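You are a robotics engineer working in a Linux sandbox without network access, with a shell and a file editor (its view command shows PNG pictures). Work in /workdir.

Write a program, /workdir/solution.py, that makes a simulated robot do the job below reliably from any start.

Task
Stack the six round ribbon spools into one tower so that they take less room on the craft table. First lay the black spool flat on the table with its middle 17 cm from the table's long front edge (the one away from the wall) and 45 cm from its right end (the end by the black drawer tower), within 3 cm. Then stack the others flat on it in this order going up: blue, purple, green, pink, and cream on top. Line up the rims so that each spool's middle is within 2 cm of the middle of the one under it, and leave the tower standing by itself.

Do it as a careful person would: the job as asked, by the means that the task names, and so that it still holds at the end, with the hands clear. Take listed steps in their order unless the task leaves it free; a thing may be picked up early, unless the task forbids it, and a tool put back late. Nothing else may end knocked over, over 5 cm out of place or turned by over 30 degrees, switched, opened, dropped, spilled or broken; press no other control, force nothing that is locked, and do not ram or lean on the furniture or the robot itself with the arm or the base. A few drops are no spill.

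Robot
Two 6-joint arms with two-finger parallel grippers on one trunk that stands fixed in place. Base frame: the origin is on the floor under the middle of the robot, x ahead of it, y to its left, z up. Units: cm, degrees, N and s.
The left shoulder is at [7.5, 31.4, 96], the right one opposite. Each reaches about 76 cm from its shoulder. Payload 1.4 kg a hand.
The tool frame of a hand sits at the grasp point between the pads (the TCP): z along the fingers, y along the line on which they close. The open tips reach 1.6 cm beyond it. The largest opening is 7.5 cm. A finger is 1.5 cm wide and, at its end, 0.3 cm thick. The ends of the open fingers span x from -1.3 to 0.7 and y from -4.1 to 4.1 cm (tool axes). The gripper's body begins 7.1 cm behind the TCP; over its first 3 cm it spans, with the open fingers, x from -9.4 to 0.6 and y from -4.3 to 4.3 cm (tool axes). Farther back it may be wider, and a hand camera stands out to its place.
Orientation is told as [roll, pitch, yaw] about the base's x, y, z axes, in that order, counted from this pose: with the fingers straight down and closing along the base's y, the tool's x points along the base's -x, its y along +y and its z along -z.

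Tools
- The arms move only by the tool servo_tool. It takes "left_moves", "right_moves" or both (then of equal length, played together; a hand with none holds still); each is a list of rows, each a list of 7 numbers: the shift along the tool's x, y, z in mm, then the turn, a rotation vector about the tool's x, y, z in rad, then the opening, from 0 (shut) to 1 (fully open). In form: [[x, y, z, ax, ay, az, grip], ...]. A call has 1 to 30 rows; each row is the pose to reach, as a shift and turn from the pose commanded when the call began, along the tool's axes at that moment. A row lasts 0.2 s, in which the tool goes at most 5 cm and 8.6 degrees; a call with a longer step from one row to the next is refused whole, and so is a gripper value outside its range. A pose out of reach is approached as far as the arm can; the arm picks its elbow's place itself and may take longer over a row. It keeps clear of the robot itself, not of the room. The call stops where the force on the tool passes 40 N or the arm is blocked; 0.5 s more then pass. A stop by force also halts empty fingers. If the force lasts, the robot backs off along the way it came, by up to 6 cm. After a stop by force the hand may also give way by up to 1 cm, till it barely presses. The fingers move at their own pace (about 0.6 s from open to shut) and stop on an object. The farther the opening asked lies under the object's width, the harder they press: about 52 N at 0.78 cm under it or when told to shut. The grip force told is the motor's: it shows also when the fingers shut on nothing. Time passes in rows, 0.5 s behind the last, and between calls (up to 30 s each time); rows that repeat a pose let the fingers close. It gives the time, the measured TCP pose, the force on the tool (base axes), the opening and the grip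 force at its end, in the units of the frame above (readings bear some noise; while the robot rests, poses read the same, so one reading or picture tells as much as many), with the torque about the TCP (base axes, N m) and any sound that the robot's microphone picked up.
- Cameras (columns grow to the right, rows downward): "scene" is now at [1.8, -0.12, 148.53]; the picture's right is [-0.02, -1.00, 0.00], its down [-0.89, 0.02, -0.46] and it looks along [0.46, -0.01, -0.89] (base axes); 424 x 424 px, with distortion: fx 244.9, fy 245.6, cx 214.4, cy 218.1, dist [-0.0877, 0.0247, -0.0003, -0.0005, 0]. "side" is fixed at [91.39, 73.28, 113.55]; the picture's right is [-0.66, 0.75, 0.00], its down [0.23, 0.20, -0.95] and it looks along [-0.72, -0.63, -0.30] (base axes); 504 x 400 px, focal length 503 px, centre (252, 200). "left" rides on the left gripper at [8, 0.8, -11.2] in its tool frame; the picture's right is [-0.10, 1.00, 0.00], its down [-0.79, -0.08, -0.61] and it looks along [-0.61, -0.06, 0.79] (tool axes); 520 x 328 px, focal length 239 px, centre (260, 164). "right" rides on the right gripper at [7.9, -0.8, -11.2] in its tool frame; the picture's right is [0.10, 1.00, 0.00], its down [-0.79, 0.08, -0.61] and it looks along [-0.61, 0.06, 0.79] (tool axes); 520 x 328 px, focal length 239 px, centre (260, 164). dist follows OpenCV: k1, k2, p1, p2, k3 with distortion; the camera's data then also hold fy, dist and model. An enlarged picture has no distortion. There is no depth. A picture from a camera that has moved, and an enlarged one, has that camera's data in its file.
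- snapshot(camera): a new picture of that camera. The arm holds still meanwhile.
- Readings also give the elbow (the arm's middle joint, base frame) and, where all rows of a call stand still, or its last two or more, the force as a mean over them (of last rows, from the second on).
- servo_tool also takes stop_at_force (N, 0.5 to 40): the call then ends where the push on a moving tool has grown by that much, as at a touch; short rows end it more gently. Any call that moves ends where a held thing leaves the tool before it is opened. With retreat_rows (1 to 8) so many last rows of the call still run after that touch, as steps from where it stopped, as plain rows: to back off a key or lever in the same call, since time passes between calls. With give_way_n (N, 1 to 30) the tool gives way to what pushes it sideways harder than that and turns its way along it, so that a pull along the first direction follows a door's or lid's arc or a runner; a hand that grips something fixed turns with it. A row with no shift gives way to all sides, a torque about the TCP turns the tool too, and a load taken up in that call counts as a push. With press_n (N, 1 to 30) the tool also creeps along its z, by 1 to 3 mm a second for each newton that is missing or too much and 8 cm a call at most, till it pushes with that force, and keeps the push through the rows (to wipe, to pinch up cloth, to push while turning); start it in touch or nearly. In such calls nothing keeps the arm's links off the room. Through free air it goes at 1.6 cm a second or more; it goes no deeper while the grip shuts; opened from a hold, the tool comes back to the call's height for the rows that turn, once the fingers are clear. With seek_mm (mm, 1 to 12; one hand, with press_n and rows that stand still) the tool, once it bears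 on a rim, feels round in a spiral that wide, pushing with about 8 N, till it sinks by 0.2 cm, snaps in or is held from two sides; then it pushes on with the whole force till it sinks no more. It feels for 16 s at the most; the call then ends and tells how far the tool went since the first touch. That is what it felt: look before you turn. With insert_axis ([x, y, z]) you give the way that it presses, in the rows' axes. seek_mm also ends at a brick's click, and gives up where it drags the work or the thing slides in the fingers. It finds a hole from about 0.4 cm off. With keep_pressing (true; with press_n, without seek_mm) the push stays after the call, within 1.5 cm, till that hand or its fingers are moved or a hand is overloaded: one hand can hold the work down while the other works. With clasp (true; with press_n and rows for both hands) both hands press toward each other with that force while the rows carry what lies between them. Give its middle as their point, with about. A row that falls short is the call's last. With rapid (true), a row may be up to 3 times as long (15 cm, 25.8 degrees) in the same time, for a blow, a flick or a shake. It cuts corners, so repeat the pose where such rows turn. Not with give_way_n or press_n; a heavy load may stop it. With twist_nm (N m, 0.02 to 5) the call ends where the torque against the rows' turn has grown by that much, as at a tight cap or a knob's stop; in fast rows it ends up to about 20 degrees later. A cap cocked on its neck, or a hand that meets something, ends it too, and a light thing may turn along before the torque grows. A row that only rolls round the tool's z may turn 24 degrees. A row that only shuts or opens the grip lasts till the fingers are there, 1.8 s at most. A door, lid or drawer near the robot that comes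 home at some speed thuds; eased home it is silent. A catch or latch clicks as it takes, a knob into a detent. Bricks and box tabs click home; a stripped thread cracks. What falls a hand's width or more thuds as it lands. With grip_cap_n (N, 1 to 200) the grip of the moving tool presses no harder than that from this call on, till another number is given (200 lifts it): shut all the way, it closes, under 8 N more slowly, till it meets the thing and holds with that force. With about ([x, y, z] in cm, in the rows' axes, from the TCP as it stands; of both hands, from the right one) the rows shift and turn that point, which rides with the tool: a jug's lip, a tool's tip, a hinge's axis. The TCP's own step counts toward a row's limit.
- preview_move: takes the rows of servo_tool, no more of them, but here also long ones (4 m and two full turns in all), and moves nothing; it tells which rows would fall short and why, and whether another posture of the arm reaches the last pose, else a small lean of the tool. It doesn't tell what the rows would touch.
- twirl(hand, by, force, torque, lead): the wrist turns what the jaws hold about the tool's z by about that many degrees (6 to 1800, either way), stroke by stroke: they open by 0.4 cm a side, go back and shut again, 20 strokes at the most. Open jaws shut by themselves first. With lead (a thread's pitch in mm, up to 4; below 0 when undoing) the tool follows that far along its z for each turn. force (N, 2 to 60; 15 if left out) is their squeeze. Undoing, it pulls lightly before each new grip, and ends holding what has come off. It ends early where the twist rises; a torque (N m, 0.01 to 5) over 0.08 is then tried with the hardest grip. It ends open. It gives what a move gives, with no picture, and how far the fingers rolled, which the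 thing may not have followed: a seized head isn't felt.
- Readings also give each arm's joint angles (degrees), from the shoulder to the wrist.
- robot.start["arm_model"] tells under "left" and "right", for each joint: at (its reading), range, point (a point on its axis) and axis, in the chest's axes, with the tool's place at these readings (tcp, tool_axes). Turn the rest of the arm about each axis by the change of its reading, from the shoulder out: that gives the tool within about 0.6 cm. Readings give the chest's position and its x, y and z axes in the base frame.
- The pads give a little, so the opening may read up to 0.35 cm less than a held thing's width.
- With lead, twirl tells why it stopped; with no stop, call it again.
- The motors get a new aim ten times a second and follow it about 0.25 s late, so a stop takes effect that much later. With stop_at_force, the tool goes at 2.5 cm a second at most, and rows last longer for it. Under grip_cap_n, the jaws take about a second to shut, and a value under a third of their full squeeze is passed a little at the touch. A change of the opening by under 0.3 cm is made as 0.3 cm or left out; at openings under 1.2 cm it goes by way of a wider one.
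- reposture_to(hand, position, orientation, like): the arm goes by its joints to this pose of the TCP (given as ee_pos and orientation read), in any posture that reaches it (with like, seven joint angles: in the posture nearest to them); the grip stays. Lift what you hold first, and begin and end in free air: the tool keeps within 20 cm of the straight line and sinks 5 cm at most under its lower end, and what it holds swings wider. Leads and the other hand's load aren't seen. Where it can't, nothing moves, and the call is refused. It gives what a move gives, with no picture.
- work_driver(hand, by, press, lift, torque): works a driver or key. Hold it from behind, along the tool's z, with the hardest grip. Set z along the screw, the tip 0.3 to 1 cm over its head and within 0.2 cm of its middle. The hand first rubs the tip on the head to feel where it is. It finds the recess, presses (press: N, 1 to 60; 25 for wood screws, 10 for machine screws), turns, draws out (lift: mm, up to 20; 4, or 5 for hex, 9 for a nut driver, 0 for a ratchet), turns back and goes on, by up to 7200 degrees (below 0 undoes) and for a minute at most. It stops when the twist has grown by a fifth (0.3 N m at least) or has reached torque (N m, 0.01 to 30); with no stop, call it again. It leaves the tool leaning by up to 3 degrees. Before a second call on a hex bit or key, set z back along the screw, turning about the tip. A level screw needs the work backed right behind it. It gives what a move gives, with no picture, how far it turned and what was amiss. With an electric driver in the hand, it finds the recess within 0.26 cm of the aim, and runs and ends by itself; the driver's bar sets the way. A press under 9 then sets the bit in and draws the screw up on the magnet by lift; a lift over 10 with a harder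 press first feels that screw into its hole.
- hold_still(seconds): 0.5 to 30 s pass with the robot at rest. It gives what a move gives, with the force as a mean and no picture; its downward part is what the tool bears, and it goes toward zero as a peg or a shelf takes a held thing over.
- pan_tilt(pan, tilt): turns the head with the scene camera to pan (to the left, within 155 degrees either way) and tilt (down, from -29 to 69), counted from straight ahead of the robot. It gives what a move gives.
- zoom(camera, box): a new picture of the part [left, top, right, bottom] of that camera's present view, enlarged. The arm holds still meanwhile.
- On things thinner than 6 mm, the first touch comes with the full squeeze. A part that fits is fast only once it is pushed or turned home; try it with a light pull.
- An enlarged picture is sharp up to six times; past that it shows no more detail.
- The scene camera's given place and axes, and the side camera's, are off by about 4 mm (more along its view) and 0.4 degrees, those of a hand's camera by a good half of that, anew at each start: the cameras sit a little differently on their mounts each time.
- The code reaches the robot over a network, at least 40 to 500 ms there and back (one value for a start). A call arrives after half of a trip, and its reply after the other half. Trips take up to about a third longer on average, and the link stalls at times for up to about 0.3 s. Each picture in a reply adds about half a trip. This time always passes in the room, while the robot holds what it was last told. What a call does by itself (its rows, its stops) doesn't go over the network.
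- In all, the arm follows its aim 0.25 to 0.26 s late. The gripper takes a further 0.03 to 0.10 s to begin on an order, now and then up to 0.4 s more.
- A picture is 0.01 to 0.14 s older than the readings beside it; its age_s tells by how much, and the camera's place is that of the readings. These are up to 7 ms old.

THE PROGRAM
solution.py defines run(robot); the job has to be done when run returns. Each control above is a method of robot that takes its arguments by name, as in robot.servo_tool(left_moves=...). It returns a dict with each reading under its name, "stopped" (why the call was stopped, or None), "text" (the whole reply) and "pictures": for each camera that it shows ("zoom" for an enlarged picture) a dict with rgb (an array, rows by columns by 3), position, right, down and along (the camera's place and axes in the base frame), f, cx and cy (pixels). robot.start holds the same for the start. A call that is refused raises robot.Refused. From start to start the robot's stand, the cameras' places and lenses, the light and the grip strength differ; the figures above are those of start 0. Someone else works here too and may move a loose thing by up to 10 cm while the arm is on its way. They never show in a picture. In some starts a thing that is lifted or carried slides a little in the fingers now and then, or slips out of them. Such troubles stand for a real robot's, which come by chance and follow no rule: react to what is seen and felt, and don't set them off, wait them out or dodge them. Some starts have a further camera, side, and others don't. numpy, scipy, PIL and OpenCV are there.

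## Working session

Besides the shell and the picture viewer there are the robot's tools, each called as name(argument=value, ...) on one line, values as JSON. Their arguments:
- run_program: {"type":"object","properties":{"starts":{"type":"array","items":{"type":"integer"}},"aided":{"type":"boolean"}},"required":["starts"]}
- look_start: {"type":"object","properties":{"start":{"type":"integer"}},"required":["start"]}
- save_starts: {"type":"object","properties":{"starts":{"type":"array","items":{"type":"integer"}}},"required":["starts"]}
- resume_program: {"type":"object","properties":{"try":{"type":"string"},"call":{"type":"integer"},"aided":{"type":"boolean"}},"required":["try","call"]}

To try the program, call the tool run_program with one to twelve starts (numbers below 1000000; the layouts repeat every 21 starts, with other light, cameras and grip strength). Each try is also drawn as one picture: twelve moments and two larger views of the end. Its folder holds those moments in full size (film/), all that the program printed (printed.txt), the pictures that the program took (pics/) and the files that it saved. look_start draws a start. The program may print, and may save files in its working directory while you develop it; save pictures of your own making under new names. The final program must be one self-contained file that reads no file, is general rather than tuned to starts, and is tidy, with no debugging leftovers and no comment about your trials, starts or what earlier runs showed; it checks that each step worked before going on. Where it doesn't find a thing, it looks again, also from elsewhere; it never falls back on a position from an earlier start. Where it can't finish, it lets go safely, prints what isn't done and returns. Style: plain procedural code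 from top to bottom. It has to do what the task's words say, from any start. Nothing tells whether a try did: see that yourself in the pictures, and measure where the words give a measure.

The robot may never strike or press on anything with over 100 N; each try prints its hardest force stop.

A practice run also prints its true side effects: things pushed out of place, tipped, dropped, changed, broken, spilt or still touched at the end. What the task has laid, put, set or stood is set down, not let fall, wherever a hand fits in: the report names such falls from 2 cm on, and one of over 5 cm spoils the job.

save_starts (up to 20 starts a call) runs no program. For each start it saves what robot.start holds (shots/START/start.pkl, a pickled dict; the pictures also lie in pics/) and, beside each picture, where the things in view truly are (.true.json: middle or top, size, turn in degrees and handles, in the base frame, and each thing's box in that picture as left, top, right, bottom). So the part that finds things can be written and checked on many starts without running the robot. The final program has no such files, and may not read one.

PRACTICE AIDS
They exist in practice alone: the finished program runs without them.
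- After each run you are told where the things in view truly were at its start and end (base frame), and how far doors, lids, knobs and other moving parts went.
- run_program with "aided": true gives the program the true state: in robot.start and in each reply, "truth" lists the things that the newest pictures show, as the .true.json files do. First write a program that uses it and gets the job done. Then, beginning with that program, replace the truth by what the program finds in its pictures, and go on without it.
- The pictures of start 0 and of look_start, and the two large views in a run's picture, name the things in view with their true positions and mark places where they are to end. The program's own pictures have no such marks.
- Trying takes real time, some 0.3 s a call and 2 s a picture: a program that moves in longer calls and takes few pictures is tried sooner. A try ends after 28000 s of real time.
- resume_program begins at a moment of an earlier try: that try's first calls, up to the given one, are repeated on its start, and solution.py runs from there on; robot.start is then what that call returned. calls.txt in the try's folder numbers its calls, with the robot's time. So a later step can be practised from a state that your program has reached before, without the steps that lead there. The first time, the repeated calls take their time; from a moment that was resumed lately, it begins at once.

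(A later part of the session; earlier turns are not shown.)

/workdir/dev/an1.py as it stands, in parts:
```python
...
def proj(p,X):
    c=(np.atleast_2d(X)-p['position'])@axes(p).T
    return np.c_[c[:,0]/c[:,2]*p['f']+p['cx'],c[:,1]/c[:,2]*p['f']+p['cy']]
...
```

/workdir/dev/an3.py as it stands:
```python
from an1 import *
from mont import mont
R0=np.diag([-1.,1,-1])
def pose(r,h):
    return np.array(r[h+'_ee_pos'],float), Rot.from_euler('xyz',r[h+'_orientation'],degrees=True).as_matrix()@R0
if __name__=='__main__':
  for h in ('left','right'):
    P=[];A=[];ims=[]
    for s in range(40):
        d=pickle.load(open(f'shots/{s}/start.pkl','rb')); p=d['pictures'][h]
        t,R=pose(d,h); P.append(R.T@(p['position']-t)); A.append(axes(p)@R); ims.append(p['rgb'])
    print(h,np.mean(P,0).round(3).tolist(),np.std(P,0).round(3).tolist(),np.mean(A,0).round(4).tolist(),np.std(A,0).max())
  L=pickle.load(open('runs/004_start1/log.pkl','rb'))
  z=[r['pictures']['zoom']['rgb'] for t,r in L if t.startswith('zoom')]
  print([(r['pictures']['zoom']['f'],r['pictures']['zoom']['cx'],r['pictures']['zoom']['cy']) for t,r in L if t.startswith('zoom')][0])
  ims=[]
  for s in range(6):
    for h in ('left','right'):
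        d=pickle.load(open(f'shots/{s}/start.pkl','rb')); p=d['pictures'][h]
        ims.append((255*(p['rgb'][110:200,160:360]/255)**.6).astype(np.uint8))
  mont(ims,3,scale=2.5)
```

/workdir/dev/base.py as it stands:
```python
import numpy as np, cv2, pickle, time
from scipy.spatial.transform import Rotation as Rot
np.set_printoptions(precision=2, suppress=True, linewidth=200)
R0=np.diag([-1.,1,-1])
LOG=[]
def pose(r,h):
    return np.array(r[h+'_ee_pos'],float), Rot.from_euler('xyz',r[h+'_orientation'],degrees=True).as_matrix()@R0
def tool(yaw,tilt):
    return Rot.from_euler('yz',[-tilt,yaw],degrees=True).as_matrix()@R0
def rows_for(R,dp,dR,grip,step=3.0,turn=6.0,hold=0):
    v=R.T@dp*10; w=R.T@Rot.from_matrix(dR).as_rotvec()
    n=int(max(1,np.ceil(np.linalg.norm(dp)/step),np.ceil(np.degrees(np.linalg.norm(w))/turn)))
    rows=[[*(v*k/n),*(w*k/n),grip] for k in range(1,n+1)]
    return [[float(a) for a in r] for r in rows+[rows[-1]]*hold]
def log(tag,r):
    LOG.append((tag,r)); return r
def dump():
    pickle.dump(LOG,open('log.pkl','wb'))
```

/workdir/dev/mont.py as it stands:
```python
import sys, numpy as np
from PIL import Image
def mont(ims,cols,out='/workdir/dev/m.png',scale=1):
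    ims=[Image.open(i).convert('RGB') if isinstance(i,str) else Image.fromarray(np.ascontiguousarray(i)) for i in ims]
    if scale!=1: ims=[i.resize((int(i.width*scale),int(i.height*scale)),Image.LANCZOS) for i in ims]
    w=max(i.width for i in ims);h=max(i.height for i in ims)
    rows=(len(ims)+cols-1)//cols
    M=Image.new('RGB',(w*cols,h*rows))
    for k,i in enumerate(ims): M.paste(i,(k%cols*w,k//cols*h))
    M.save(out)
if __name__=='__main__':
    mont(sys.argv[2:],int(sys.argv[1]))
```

```bash
cd /workdir; cat > dev/an6.py <<'E'
from an3 import *
def toolcam(d,h,p=None):
    p=p or d['pictures'][h]; t,R=pose(d,h)
    return dict(p,position=R.T@(p['position']-t),right=R.T@p['right'],down=R.T@p['down'],along=R.T@p['along'])
def feat(rgb):
    l=np.log(cv2.GaussianBlur(rgb.astype(np.float32),(0,0),.8)+20)
    return np.dstack([l.mean(2),1.3*(l[...,0]-l[...,1]),1.3*(l[...,2]-l[...,1])])
def samp(F,uv):
    sh=uv.shape[:-1]; u=(uv.reshape(-1,uv.shape[-2],2)-.5).astype(np.float32)
    return cv2.remap(F,u,None,cv2.INTER_LINEAR,borderMode=cv2.BORDER_REPLICATE).reshape(*sh,3)
W=3.745
# outer: (y,z) on x=.5 ; inner (x,z) on y=W
T=dict(outer=np.array([[4.05,1.6],[4.32,.15],[4.57,-1.22],[4.95,-2.2]]),inner=np.array([[.1,1.62],[-.55,1.32],[-1.5,.1],[-2.3,-1.]]))
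def poly(P,n):
    t=np.linspace(.12,len(P)-1,n); return np.array([np.interp(t,np.arange(len(P)),P[:,k]) for k in range(3)]).T
def segs(T):
    o=np.c_[np.full(4,.5),T['outer']]; i=np.c_[T['inner'][:,0],np.full(4,W),T['inner'][:,1]]
    tip=np.array([[.5,3.8,T['outer'][0,1]],[.5,4.0,T['outer'][0,1]]])
    out=[poly(o,18),poly(i,15),poly(tip,3)]
    return out+[s*[1,-1,1] for s in out]
def model(c,q,T):
    cc=dict(c,position=c['position']+q); U=[];N=[]
    for s in segs(T):
        u=proj(cc,s); t=np.gradient(u,axis=0); n=np.c_[t[:,1],-t[:,0]]; U.append(u);N.append(n/np.linalg.norm(n,axis=1)[:,None])
    return np.vstack(U),np.vstack(N)
def edge(F,u,n,w):
    s=np.arange(-w-.5,w+.51,.25); v=samp(F,u[:,None]+n[:,None]*s[None,:,None])
    g=np.linalg.norm(v[:,4:]-v[:,:-4],axis=2); j=g.argmax(1); return u+n*s[2:-2][j][:,None],g.max(1)*((j>0)&(j<g.shape[1]-1))
if __name__=='__main__':
  D=[pickle.load(open(f'shots/{s}/start.pkl','rb')) for s in range(40)]
  C=[toolcam(d,h) for d in D for h in('left','right')]; Fs=[feat(c['rgb']) for c in C]; Q=[]
  for c,F in zip(C,Fs):
    u,n=model(c,np.zeros(3),T); g=np.arange(-14,14.1,1); sh=np.stack(np.meshgrid(g,g),-1).reshape(-1,1,2)
    sc=np.minimum(np.linalg.norm(samp(F,u+sh+1.5*n)-samp(F,u+sh-1.5*n),axis=2),.5).mean(1); b=sh[sc.argmax(),0]
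    Q.append(-(b[0]*c['right']+b[1]*c['down'])*14.5/239)
  for it,w in enumerate((3,2,2,1.5,1.5,1.5)):
    E=[]
    for k,(c,F) in enumerate(zip(C,Fs)):
        u,n=model(c,Q[k],T); e,g=edge(F,u,n,w); wt=np.minimum(g/.15,1)
        Q[k]=least_squares(lambda q:np.r_[wt*((model(c,q,T)[0]-e)*n).sum(1),q*1.],Q[k],loss='cauchy',f_scale=.4).x; E.append((e,n,wt))
    m=np.mean(Q,0); Q=[q-m for q in Q]
    def un(x): return dict(outer=x[:8].reshape(4,2),inner=x[8:].reshape(4,2))
    x0=np.r_[T['outer'].ravel(),T['inner'].ravel()]
    f=least_squares(lambda x:np.concatenate([wt*((model(c,q,un(x))[0]-e)*n).sum(1) for c,q,(e,n,wt) in zip(C,Q,E)]+[(x-x0)*20]),x0,loss='cauchy',f_scale=.4,max_nfev=8)
    T=un(f.x); print(it,m,np.median(abs(f.fun)))
  print(T); Q=np.array(Q); print(Q.std(0),Q[::2].mean(0),Q[1::2].mean(0),abs(Q).max(0)); print(Q[:6])
  ims=[]
  for k in range(12):
    im=cv2.resize((255*(C[k]['rgb'][110:200,160:360]/255)**.6).astype(np.uint8),None,fx=2.5,fy=2.5,interpolation=cv2.INTER_CUBIC)
    for x,y in (model(C[k],Q[k],T)[0]-[160,110])*2.5: im[int(np.clip(y,0,224)),int(np.clip(x,0,499))]=(0,255,0)
    ims.append(im)
  mont(ims[:6],3)
E
time python3 dev/an6.py
```

```text
0 [-0.05  0.01  0.03] 0.2779298101880878
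1 [-0.01  0.01  0.03] 0.26847018287140756
2 [-0.01  0.01  0.01] 0.2480419271159361
3 [-0.    0.01  0.01] 0.24336843368491506
4 [-0.    0.01  0.  ] 0.24619649064260313
5 [-0.    0.01  0.01] 0.23784800520669291
{'outer': array([[ 4.08,  1.58],
       [ 4.34,  0.16],
       [ 4.57, -1.09],
       [ 5.03, -2.21]]), 'inner': array([[ 2.04,  1.54],
       [-0.49,  1.27],
       [-1.54,  0.1 ],
       [-2.31, -0.99]])}
[0.22 0.18 0.24] [-0.03  0.   -0.01] [ 0.03 -0.    0.01] [0.56 0.4  0.61]
[[-0.45  0.26  0.12]
 [ 0.1  -0.16 -0.1 ]
 [ 0.25 -0.14  0.08]
 [-0.01  0.04  0.  ]
 [ 0.11  0.01 -0.3 ]
 [ 0.3  -0.01  0.05]]
real	0m26.027s
user	0m29.685s
sys	0m0.284s
```

View /workdir/dev/m.png

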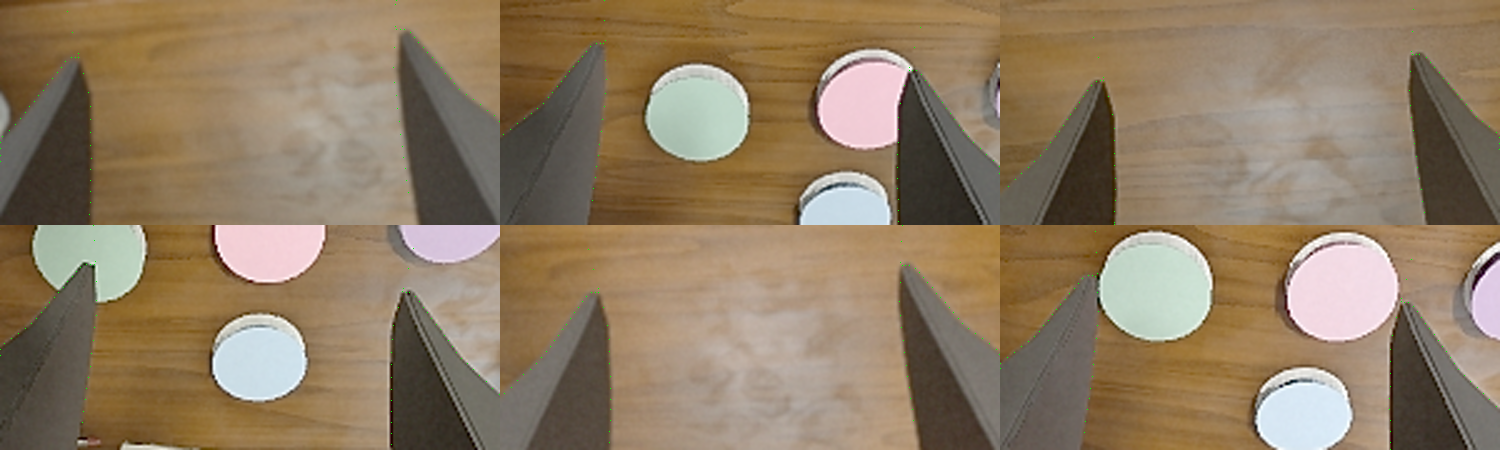

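```bash
cd /workdir; cat > dev/exp3.py <<'E'
def run(robot):
    r=log('start',robot.start)
    mv={}
    for h,s in (('left',1),('right',-1)):
        p,R=pose(r,h)
        r=robot.servo_tool(**{h+'_moves':rows_for(R,np.array([29,s*46,101.])-p,tool(s*35,15)@R.T,1)})
        log('park',r)
    r=log('head',robot.pan_tilt(pan=-2,tilt=58))
    c=robot.start['pictures']['scene']; w=c['f']*.6
    log('zs',robot.zoom(camera='scene',box=[c['cx']-w,c['cy']-w,c['cx']+w,c['cy']+w]))
    log('left',robot.snapshot(camera='left'))
    log('right',robot.snapshot(camera='right'))
    dump()
E
cat dev/base.py dev/exp3.py > solution.py
```

```text
(no output)
```

run_program(starts=[0,1,2,3,4,5,6,7,8,9,10,11], aided=true)

```text
start 0: the program ran to its end; ended at 7 s after 6 calls; force stops 0; side effects: none; picture: runs/005_start0/film.png
truly, at the start (base frame, cm): ribbon spool middle [52.0, 24.0, 75.9], turned -90.0 degrees; craft table front strip top [46.5, 55.0, 75.0], turned -90.0 degrees; ribbon spool middle [52.0, 0.0, 75.9], turned -90.0 degrees; ribbon spool middle [39.0, 12.0, 75.9], turned -90.0 degrees; ribbon spool middle [43.0, -12.0, 75.9], turned -90.0 degrees; ribbon spool middle [41.0, 0.0, 75.9], turned -90.0 degrees; ribbon spool middle [41.0, 24.0, 75.9], turned -90.0 degrees
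truly, at the end (base frame, cm): ribbon spool middle [52.0, 24.0, 75.9], turned -90.0 degrees; craft table front strip top [46.5, 55.0, 75.0], turned -90.0 degrees; ribbon spool middle [52.0, 0.0, 75.9], turned -90.0 degrees; ribbon spool middle [39.0, 12.0, 75.9], turned -90.0 degrees; ribbon spool middle [43.0, -12.0, 75.9], turned -90.0 degrees; ribbon spool middle [41.0, 0.0, 75.9], turned -90.0 degrees; ribbon spool middle [41.0, 24.0, 75.9], turned -90.0 degrees

start 1: the program ran to its end; ended at 7 s after 6 calls; force stops 0; side effects: none; picture: runs/005_start1/film.png
truly, at the start (base frame, cm): ribbon spool middle [47.0, 19.0, 75.9], turned -90.0 degrees; craft table front strip top [41.5, 50.0, 75.0], turned -90.0 degrees; ribbon spool middle [47.0, -5.0, 75.9], turned -90.0 degrees; ribbon spool middle [34.0, 7.0, 75.9], turned -90.0 degrees; ribbon spool middle [38.0, -17.0, 75.9], turned -90.0 degrees; ribbon spool middle [36.0, -5.0, 75.9], turned -90.0 degrees; ribbon spool middle [36.0, 19.0, 75.9], turned -90.0 degrees; rose picture panel middle [65.1, 60.0, 75.3], turned -165.0 degrees; bone folder middle [59.5, -8.3, 75.2], turned 82.0 degrees; card sheet middle [70.9, 56.1, 75.2], its own corners [[56.7, 66.8, 75.2], [57.2, 44.8, 75.2], [85.2, 45.4, 75.2], [84.7, 67.4, 75.2]], 100% lying open; paper glue bottle middle [63.0, 5.0, 80.6], turned 80.0 degrees; pencil middle [57.5, -27.0, 75.4], turned -87.0 degrees
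truly, at the end (base frame, cm): ribbon spool middle [47.0, 19.0, 75.9], turned -90.0 degrees; craft table front strip top [41.5, 50.0, 75.0], turned -90.0 degrees; ribbon spool middle [47.0, -5.0, 75.9], turned -90.0 degrees; ribbon spool middle [34.0, 7.0, 75.9], turned -90.0 degrees; ribbon spool middle [38.0, -17.0, 75.9], turned -90.0 degrees; ribbon spool middle [36.0, -5.0, 75.9], turned -90.0 degrees; ribbon spool middle [36.0, 19.0, 75.9], turned -90.0 degrees; pencil middle [57.5, -27.0, 75.4], turned -87.0 degrees

start 2: the program ran to its end; ended at 7 s after 6 calls; force stops 0; side effects: none; picture: runs/005_start2/film.png
truly, at the start (base frame, cm): ribbon spool middle [52.0, 19.0, 75.9], turned -90.0 degrees; craft table front strip top [46.5, 50.0, 75.0], turned -90.0 degrees; ribbon spool middle [52.0, -5.0, 75.9], turned -90.0 degrees; ribbon spool middle [39.0, 7.0, 75.9], turned -90.0 degrees; ribbon spool middle [43.0, -17.0, 75.9], turned -90.0 degrees; ribbon spool middle [41.0, -5.0, 75.9], turned -90.0 degrees; ribbon spool middle [41.0, 19.0, 75.9], turned -90.0 degrees; bone folder middle [64.5, -8.3, 75.2], turned 82.0 degrees; pencil middle [62.5, -27.0, 75.4], turned -87.0 degrees
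truly, at the end (base frame, cm): ribbon spool middle [52.0, 19.0, 75.9], turned -90.0 degrees; craft table front strip top [46.5, 50.0, 75.0], turned -90.0 degrees; ribbon spool middle [52.0, -5.0, 75.9], turned -90.0 degrees; ribbon spool middle [39.0, 7.0, 75.9], turned -90.0 degrees; ribbon spool middle [43.0, -17.0, 75.9], turned -90.0 degrees; ribbon spool middle [41.0, -5.0, 75.9], turned -90.0 degrees; ribbon spool middle [41.0, 19.0, 75.9], turned -90.0 degrees

start 3: the program ran to its end; ended at 10 s after 6 calls; force stops 0; side effects: none; picture: runs/005_start3/film.png
truly, at the start (base frame, cm): ribbon spool middle [52.0, 24.0, 75.9], turned -90.0 degrees; craft table front strip top [46.5, 55.0, 75.0], turned -90.0 degrees; ribbon spool middle [52.0, 0.0, 75.9], turned -90.0 degrees; ribbon spool middle [39.0, 12.0, 75.9], turned -90.0 degrees; ribbon spool middle [43.0, -12.0, 75.9], turned -90.0 degrees; ribbon spool middle [41.0, 0.0, 75.9], turned -90.0 degrees; ribbon spool middle [41.0, 24.0, 75.9], turned -90.0 degrees; pencil middle [62.5, -22.0, 75.4], turned -87.0 degrees; bone folder middle [64.5, -3.3, 75.2], turned 82.0 degrees; paper glue bottle middle [68.0, 10.0, 80.6], turned 80.0 degrees
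truly, at the end (base frame, cm): ribbon spool middle [52.0, 24.0, 75.9], turned -90.0 degrees; craft table front strip top [46.5, 55.0, 75.0], turned -90.0 degrees; ribbon spool middle [52.0, 0.0, 75.9], turned -90.0 degrees; ribbon spool middle [39.0, 12.0, 75.9], turned -90.0 degrees; ribbon spool middle [43.0, -12.0, 75.9], turned -90.0 degrees; ribbon spool middle [41.0, 0.0, 75.9], turned -90.0 degrees; ribbon spool middle [41.0, 24.0, 75.9], turned -90.0 degrees

start 4: the program ran to its end; ended at 9 s after 6 calls; force stops 0; side effects: none; picture: runs/005_start4/film.png
truly, at the start (base frame, cm): ribbon spool middle [47.0, 19.0, 75.9], turned -90.0 degrees; craft table front strip top [41.5, 50.0, 75.0], turned -90.0 degrees; ribbon spool middle [47.0, -5.0, 75.9], turned -90.0 degrees; ribbon spool middle [34.0, 7.0, 75.9], turned -90.0 degrees; ribbon spool middle [38.0, -17.0, 75.9], turned -90.0 degrees; ribbon spool middle [36.0, -5.0, 75.9], turned -90.0 degrees; ribbon spool middle [36.0, 19.0, 75.9], turned -90.0 degrees; paper glue bottle middle [63.0, 5.0, 80.6], turned 80.0 degrees; bone folder middle [59.5, -8.3, 75.2], turned 82.0 degrees; pencil middle [57.5, -27.0, 75.4], turned -87.0 degrees; ivory paper rosebud middle [70.6, 32.4, 75.7], turned -12.0 degrees; tacky glue bottle middle [72.0, 7.0, 81.5], turned 85.0 degrees; small pale pink paper rose middle [71.6, 29.9, 75.9], turned 89.0 degrees
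truly, at the end (base frame, cm): ribbon spool middle [47.0, 19.0, 75.9], turned -90.0 degrees; craft table front strip top [41.5, 50.0, 75.0], turned -90.0 degrees; ribbon spool middle [47.0, -5.0, 75.9], turned -90.0 degrees; ribbon spool middle [34.0, 7.0, 75.9], turned -90.0 degrees; ribbon spool middle [38.0, -17.0, 75.9], turned -90.0 degrees; ribbon spool middle [36.0, -5.0, 75.9], turned -90.0 degrees; ribbon spool middle [36.0, 19.0, 75.9], turned -90.0 degrees; pencil middle [57.5, -27.0, 75.4], turned -87.0 degrees

start 5: the program ran to its end; ended at 8 s after 6 calls; force stops 0; side effects: none; picture: runs/005_start5/film.png
truly, at the start (base frame, cm): ribbon spool middle [52.0, 19.0, 75.9], turned -90.0 degrees; craft table front strip top [46.5, 50.0, 75.0], turned -90.0 degrees; ribbon spool middle [52.0, -5.0, 75.9], turned -90.0 degrees; ribbon spool middle [39.0, 7.0, 75.9], turned -90.0 degrees; ribbon spool middle [43.0, -17.0, 75.9], turned -90.0 degrees; ribbon spool middle [41.0, -5.0, 75.9], turned -90.0 degrees; ribbon spool middle [41.0, 19.0, 75.9], turned -90.0 degrees; bone folder middle [64.5, -8.3, 75.2], turned 82.0 degrees; pencil middle [62.5, -27.0, 75.4], turned -87.0 degrees; paper glue bottle middle [68.0, 5.0, 80.6], turned 80.0 degrees
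truly, at the end (base frame, cm): ribbon spool middle [52.0, 19.0, 75.9], turned -90.0 degrees; craft table front strip top [46.5, 50.0, 75.0], turned -90.0 degrees; ribbon spool middle [52.0, -5.0, 75.9], turned -90.0 degrees; ribbon spool middle [39.0, 7.0, 75.9], turned -90.0 degrees; ribbon spool middle [43.0, -17.0, 75.9], turned -90.0 degrees; ribbon spool middle [41.0, -5.0, 75.9], turned -90.0 degrees; ribbon spool middle [41.0, 19.0, 75.9], turned -90.0 degrees

start 6: the program ran to its end; ended at 8 s after 6 calls; force stops 0; side effects: none; picture: runs/005_start6/film.png
truly, at the start (base frame, cm): ribbon spool middle [52.0, 24.0, 75.9], turned -90.0 degrees; craft table front strip top [46.5, 55.0, 75.0], turned -90.0 degrees; ribbon spool middle [52.0, 0.0, 75.9], turned -90.0 degrees; ribbon spool middle [39.0, 12.0, 75.9], turned -90.0 degrees; ribbon spool middle [43.0, -12.0, 75.9], turned -90.0 degrees; ribbon spool middle [41.0, 0.0, 75.9], turned -90.0 degrees; ribbon spool middle [41.0, 24.0, 75.9], turned -90.0 degrees; bone folder middle [64.5, -3.3, 75.2], turned 82.0 degrees; pencil middle [62.5, -22.0, 75.4], turned -87.0 degrees; paper glue bottle middle [68.0, 10.0, 80.6], turned 80.0 degrees
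truly, at the end (base frame, cm): ribbon spool middle [52.0, 24.0, 75.9], turned -90.0 degrees; craft table front strip top [46.5, 55.0, 75.0], turned -90.0 degrees; ribbon spool middle [52.0, 0.0, 75.9], turned -90.0 degrees; ribbon spool middle [39.0, 12.0, 75.9], turned -90.0 degrees; ribbon spool middle [43.0, -12.0, 75.9], turned -90.0 degrees; ribbon spool middle [41.0, 0.0, 75.9], turned -90.0 degrees; ribbon spool middle [41.0, 24.0, 75.9], turned -90.0 degrees

start 7: the program ran to its end; ended at 7 s after 6 calls; force stops 0; side effects: none; picture: runs/005_start7/film.png
truly, at the start (base frame, cm): ribbon spool middle [47.0, 19.0, 75.9], turned -90.0 degrees; craft table front strip top [41.5, 50.0, 75.0], turned -90.0 degrees; ribbon spool middle [47.0, -5.0, 75.9], turned -90.0 degrees; ribbon spool middle [34.0, 7.0, 75.9], turned -90.0 degrees; ribbon spool middle [38.0, -17.0, 75.9], turned -90.0 degrees; ribbon spool middle [36.0, -5.0, 75.9], turned -90.0 degrees; ribbon spool middle [36.0, 19.0, 75.9], turned -90.0 degrees; bone folder middle [59.5, -8.3, 75.2], turned 82.0 degrees; paper glue bottle middle [63.0, 5.0, 80.6], turned 80.0 degrees; pencil middle [57.5, -27.0, 75.4], turned -87.0 degrees
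truly, at the end (base frame, cm): ribbon spool middle [47.0, 19.0, 75.9], turned -90.0 degrees; craft table front strip top [41.5, 50.0, 75.0], turned -90.0 degrees; ribbon spool middle [47.0, -5.0, 75.9], turned -90.0 degrees; ribbon spool middle [34.0, 7.0, 75.9], turned -90.0 degrees; ribbon spool middle [38.0, -17.0, 75.9], turned -90.0 degrees; ribbon spool middle [36.0, -5.0, 75.9], turned -90.0 degrees; ribbon spool middle [36.0, 19.0, 75.9], turned -90.0 degrees; pencil middle [57.5, -27.0, 75.4], turned -87.0 degrees

start 8: the program ran to its end; ended at 7 s after 6 calls; force stops 0; side effects: none; picture: runs/005_start8/film.png
truly, at the start (base frame, cm): ribbon spool middle [52.0, 19.0, 75.9], turned -90.0 degrees; craft table front strip top [46.5, 50.0, 75.0], turned -90.0 degrees; ribbon spool middle [52.0, -5.0, 75.9], turned -90.0 degrees; ribbon spool middle [39.0, 7.0, 75.9], turned -90.0 degrees; ribbon spool middle [43.0, -17.0, 75.9], turned -90.0 degrees; ribbon spool middle [41.0, -5.0, 75.9], turned -90.0 degrees; ribbon spool middle [41.0, 19.0, 75.9], turned -90.0 degrees; bone folder middle [64.5, -8.3, 75.2], turned 82.0 degrees; pencil middle [62.5, -27.0, 75.4], turned -87.0 degrees; paper glue bottle middle [68.0, 5.0, 80.6], turned 80.0 degrees
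truly, at the end (base frame, cm): ribbon spool middle [52.0, 19.0, 75.9], turned -90.0 degrees; craft table front strip top [46.5, 50.0, 75.0], turned -90.0 degrees; ribbon spool middle [52.0, -5.0, 75.9], turned -90.0 degrees; ribbon spool middle [39.0, 7.0, 75.9], turned -90.0 degrees; ribbon spool middle [43.0, -17.0, 75.9], turned -90.0 degrees; ribbon spool middle [41.0, -5.0, 75.9], turned -90.0 degrees; ribbon spool middle [41.0, 19.0, 75.9], turned -90.0 degrees

start 9: the program ran to its end; ended at 7 s after 6 calls; force stops 0; side effects: none; picture: runs/005_start9/film.png
truly, at the start (base frame, cm): ribbon spool middle [52.0, 24.0, 75.9], turned -90.0 degrees; craft table front strip top [46.5, 55.0, 75.0], turned -90.0 degrees; ribbon spool middle [52.0, 0.0, 75.9], turned -90.0 degrees; ribbon spool middle [39.0, 12.0, 75.9], turned -90.0 degrees; ribbon spool middle [43.0, -12.0, 75.9], turned -90.0 degrees; ribbon spool middle [41.0, 0.0, 75.9], turned -90.0 degrees; ribbon spool middle [41.0, 24.0, 75.9], turned -90.0 degrees; pencil middle [62.5, -22.0, 75.4], turned -87.0 degrees; bone folder middle [64.5, -3.3, 75.2], turned 82.0 degrees
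truly, at the end (base frame, cm): ribbon spool middle [52.0, 24.0, 75.9], turned -90.0 degrees; craft table front strip top [46.5, 55.0, 75.0], turned -90.0 degrees; ribbon spool middle [52.0, 0.0, 75.9], turned -90.0 degrees; ribbon spool middle [39.0, 12.0, 75.9], turned -90.0 degrees; ribbon spool middle [43.0, -12.0, 75.9], turned -90.0 degrees; ribbon spool middle [41.0, 0.0, 75.9], turned -90.0 degrees; ribbon spool middle [41.0, 24.0, 75.9], turned -90.0 degrees

start 10: the program ran to its end; ended at 7 s after 6 calls; force stops 0; side effects: none; picture: runs/005_start10/film.png
truly, at the start (base frame, cm): ribbon spool middle [47.0, 19.0, 75.9], turned -90.0 degrees; craft table front strip top [41.5, 50.0, 75.0], turned -90.0 degrees; ribbon spool middle [47.0, -5.0, 75.9], turned -90.0 degrees; ribbon spool middle [34.0, 7.0, 75.9], turned -90.0 degrees; ribbon spool middle [38.0, -17.0, 75.9], turned -90.0 degrees; ribbon spool middle [36.0, -5.0, 75.9], turned -90.0 degrees; ribbon spool middle [36.0, 19.0, 75.9], turned -90.0 degrees; bone folder middle [59.5, -8.3, 75.2], turned 82.0 degrees; paper glue bottle middle [63.0, 5.0, 80.6], turned 80.0 degrees; pencil middle [57.5, -27.0, 75.4], turned -87.0 degrees
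truly, at the end (base frame, cm): ribbon spool middle [47.0, 19.0, 75.9], turned -90.0 degrees; craft table front strip top [41.5, 50.0, 75.0], turned -90.0 degrees; ribbon spool middle [47.0, -5.0, 75.9], turned -90.0 degrees; ribbon spool middle [34.0, 7.0, 75.9], turned -90.0 degrees; ribbon spool middle [38.0, -17.0, 75.9], turned -90.0 degrees; ribbon spool middle [36.0, -5.0, 75.9], turned -90.0 degrees; ribbon spool middle [36.0, 19.0, 75.9], turned -90.0 degrees; pencil middle [57.5, -27.0, 75.4], turned -87.0 degrees

start 11: the program ran to its end; ended at 7 s after 6 calls; force stops 0; side effects: none; picture: runs/005_start11/film.png
truly, at the start (base frame, cm): ribbon spool middle [52.0, 19.0, 75.9], turned -90.0 degrees; craft table front strip top [46.5, 50.0, 75.0], turned -90.0 degrees; ribbon spool middle [52.0, -5.0, 75.9], turned -90.0 degrees; ribbon spool middle [39.0, 7.0, 75.9], turned -90.0 degrees; ribbon spool middle [43.0, -17.0, 75.9], turned -90.0 degrees; ribbon spool middle [41.0, -5.0, 75.9], turned -90.0 degrees; ribbon spool middle [41.0, 19.0, 75.9], turned -90.0 degrees; bone folder middle [64.5, -8.3, 75.2], turned 82.0 degrees; pencil middle [62.5, -27.0, 75.4], turned -87.0 degrees
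truly, at the end (base frame, cm): ribbon spool middle [52.0, 19.0, 75.9], turned -90.0 degrees; craft table front strip top [46.5, 50.0, 75.0], turned -90.0 degrees; ribbon spool middle [52.0, -5.0, 75.9], turned -90.0 degrees; ribbon spool middle [39.0, 7.0, 75.9], turned -90.0 degrees; ribbon spool middle [43.0, -17.0, 75.9], turned -90.0 degrees; ribbon spool middle [41.0, -5.0, 75.9], turned -90.0 degrees; ribbon spool middle [41.0, 19.0, 75.9], turned -90.0 degrees
```

```bash
cd /workdir; cat > dev/an7.py <<'E'
from an3 import *
ims=[]
for s in range(12):
    L=dict(pickle.load(open(f'runs/005_start{s}/log.pkl','rb'))); p=L['zs']['pictures']['zoom']
    x,y=np.meshgrid(np.arange(80,10,-.25),np.arange(45,-55,-.25),indexing='ij')
    uv=proj(p,np.c_[x.ravel(),y.ravel(),np.full(x.size,75)]).reshape(*x.shape,2)-.5
    ims.append(cv2.remap(p['rgb'],uv.astype(np.float32),None,cv2.INTER_LINEAR))
mont(ims,4)
E
python3 dev/an7.py
```

```text
(no output)
```

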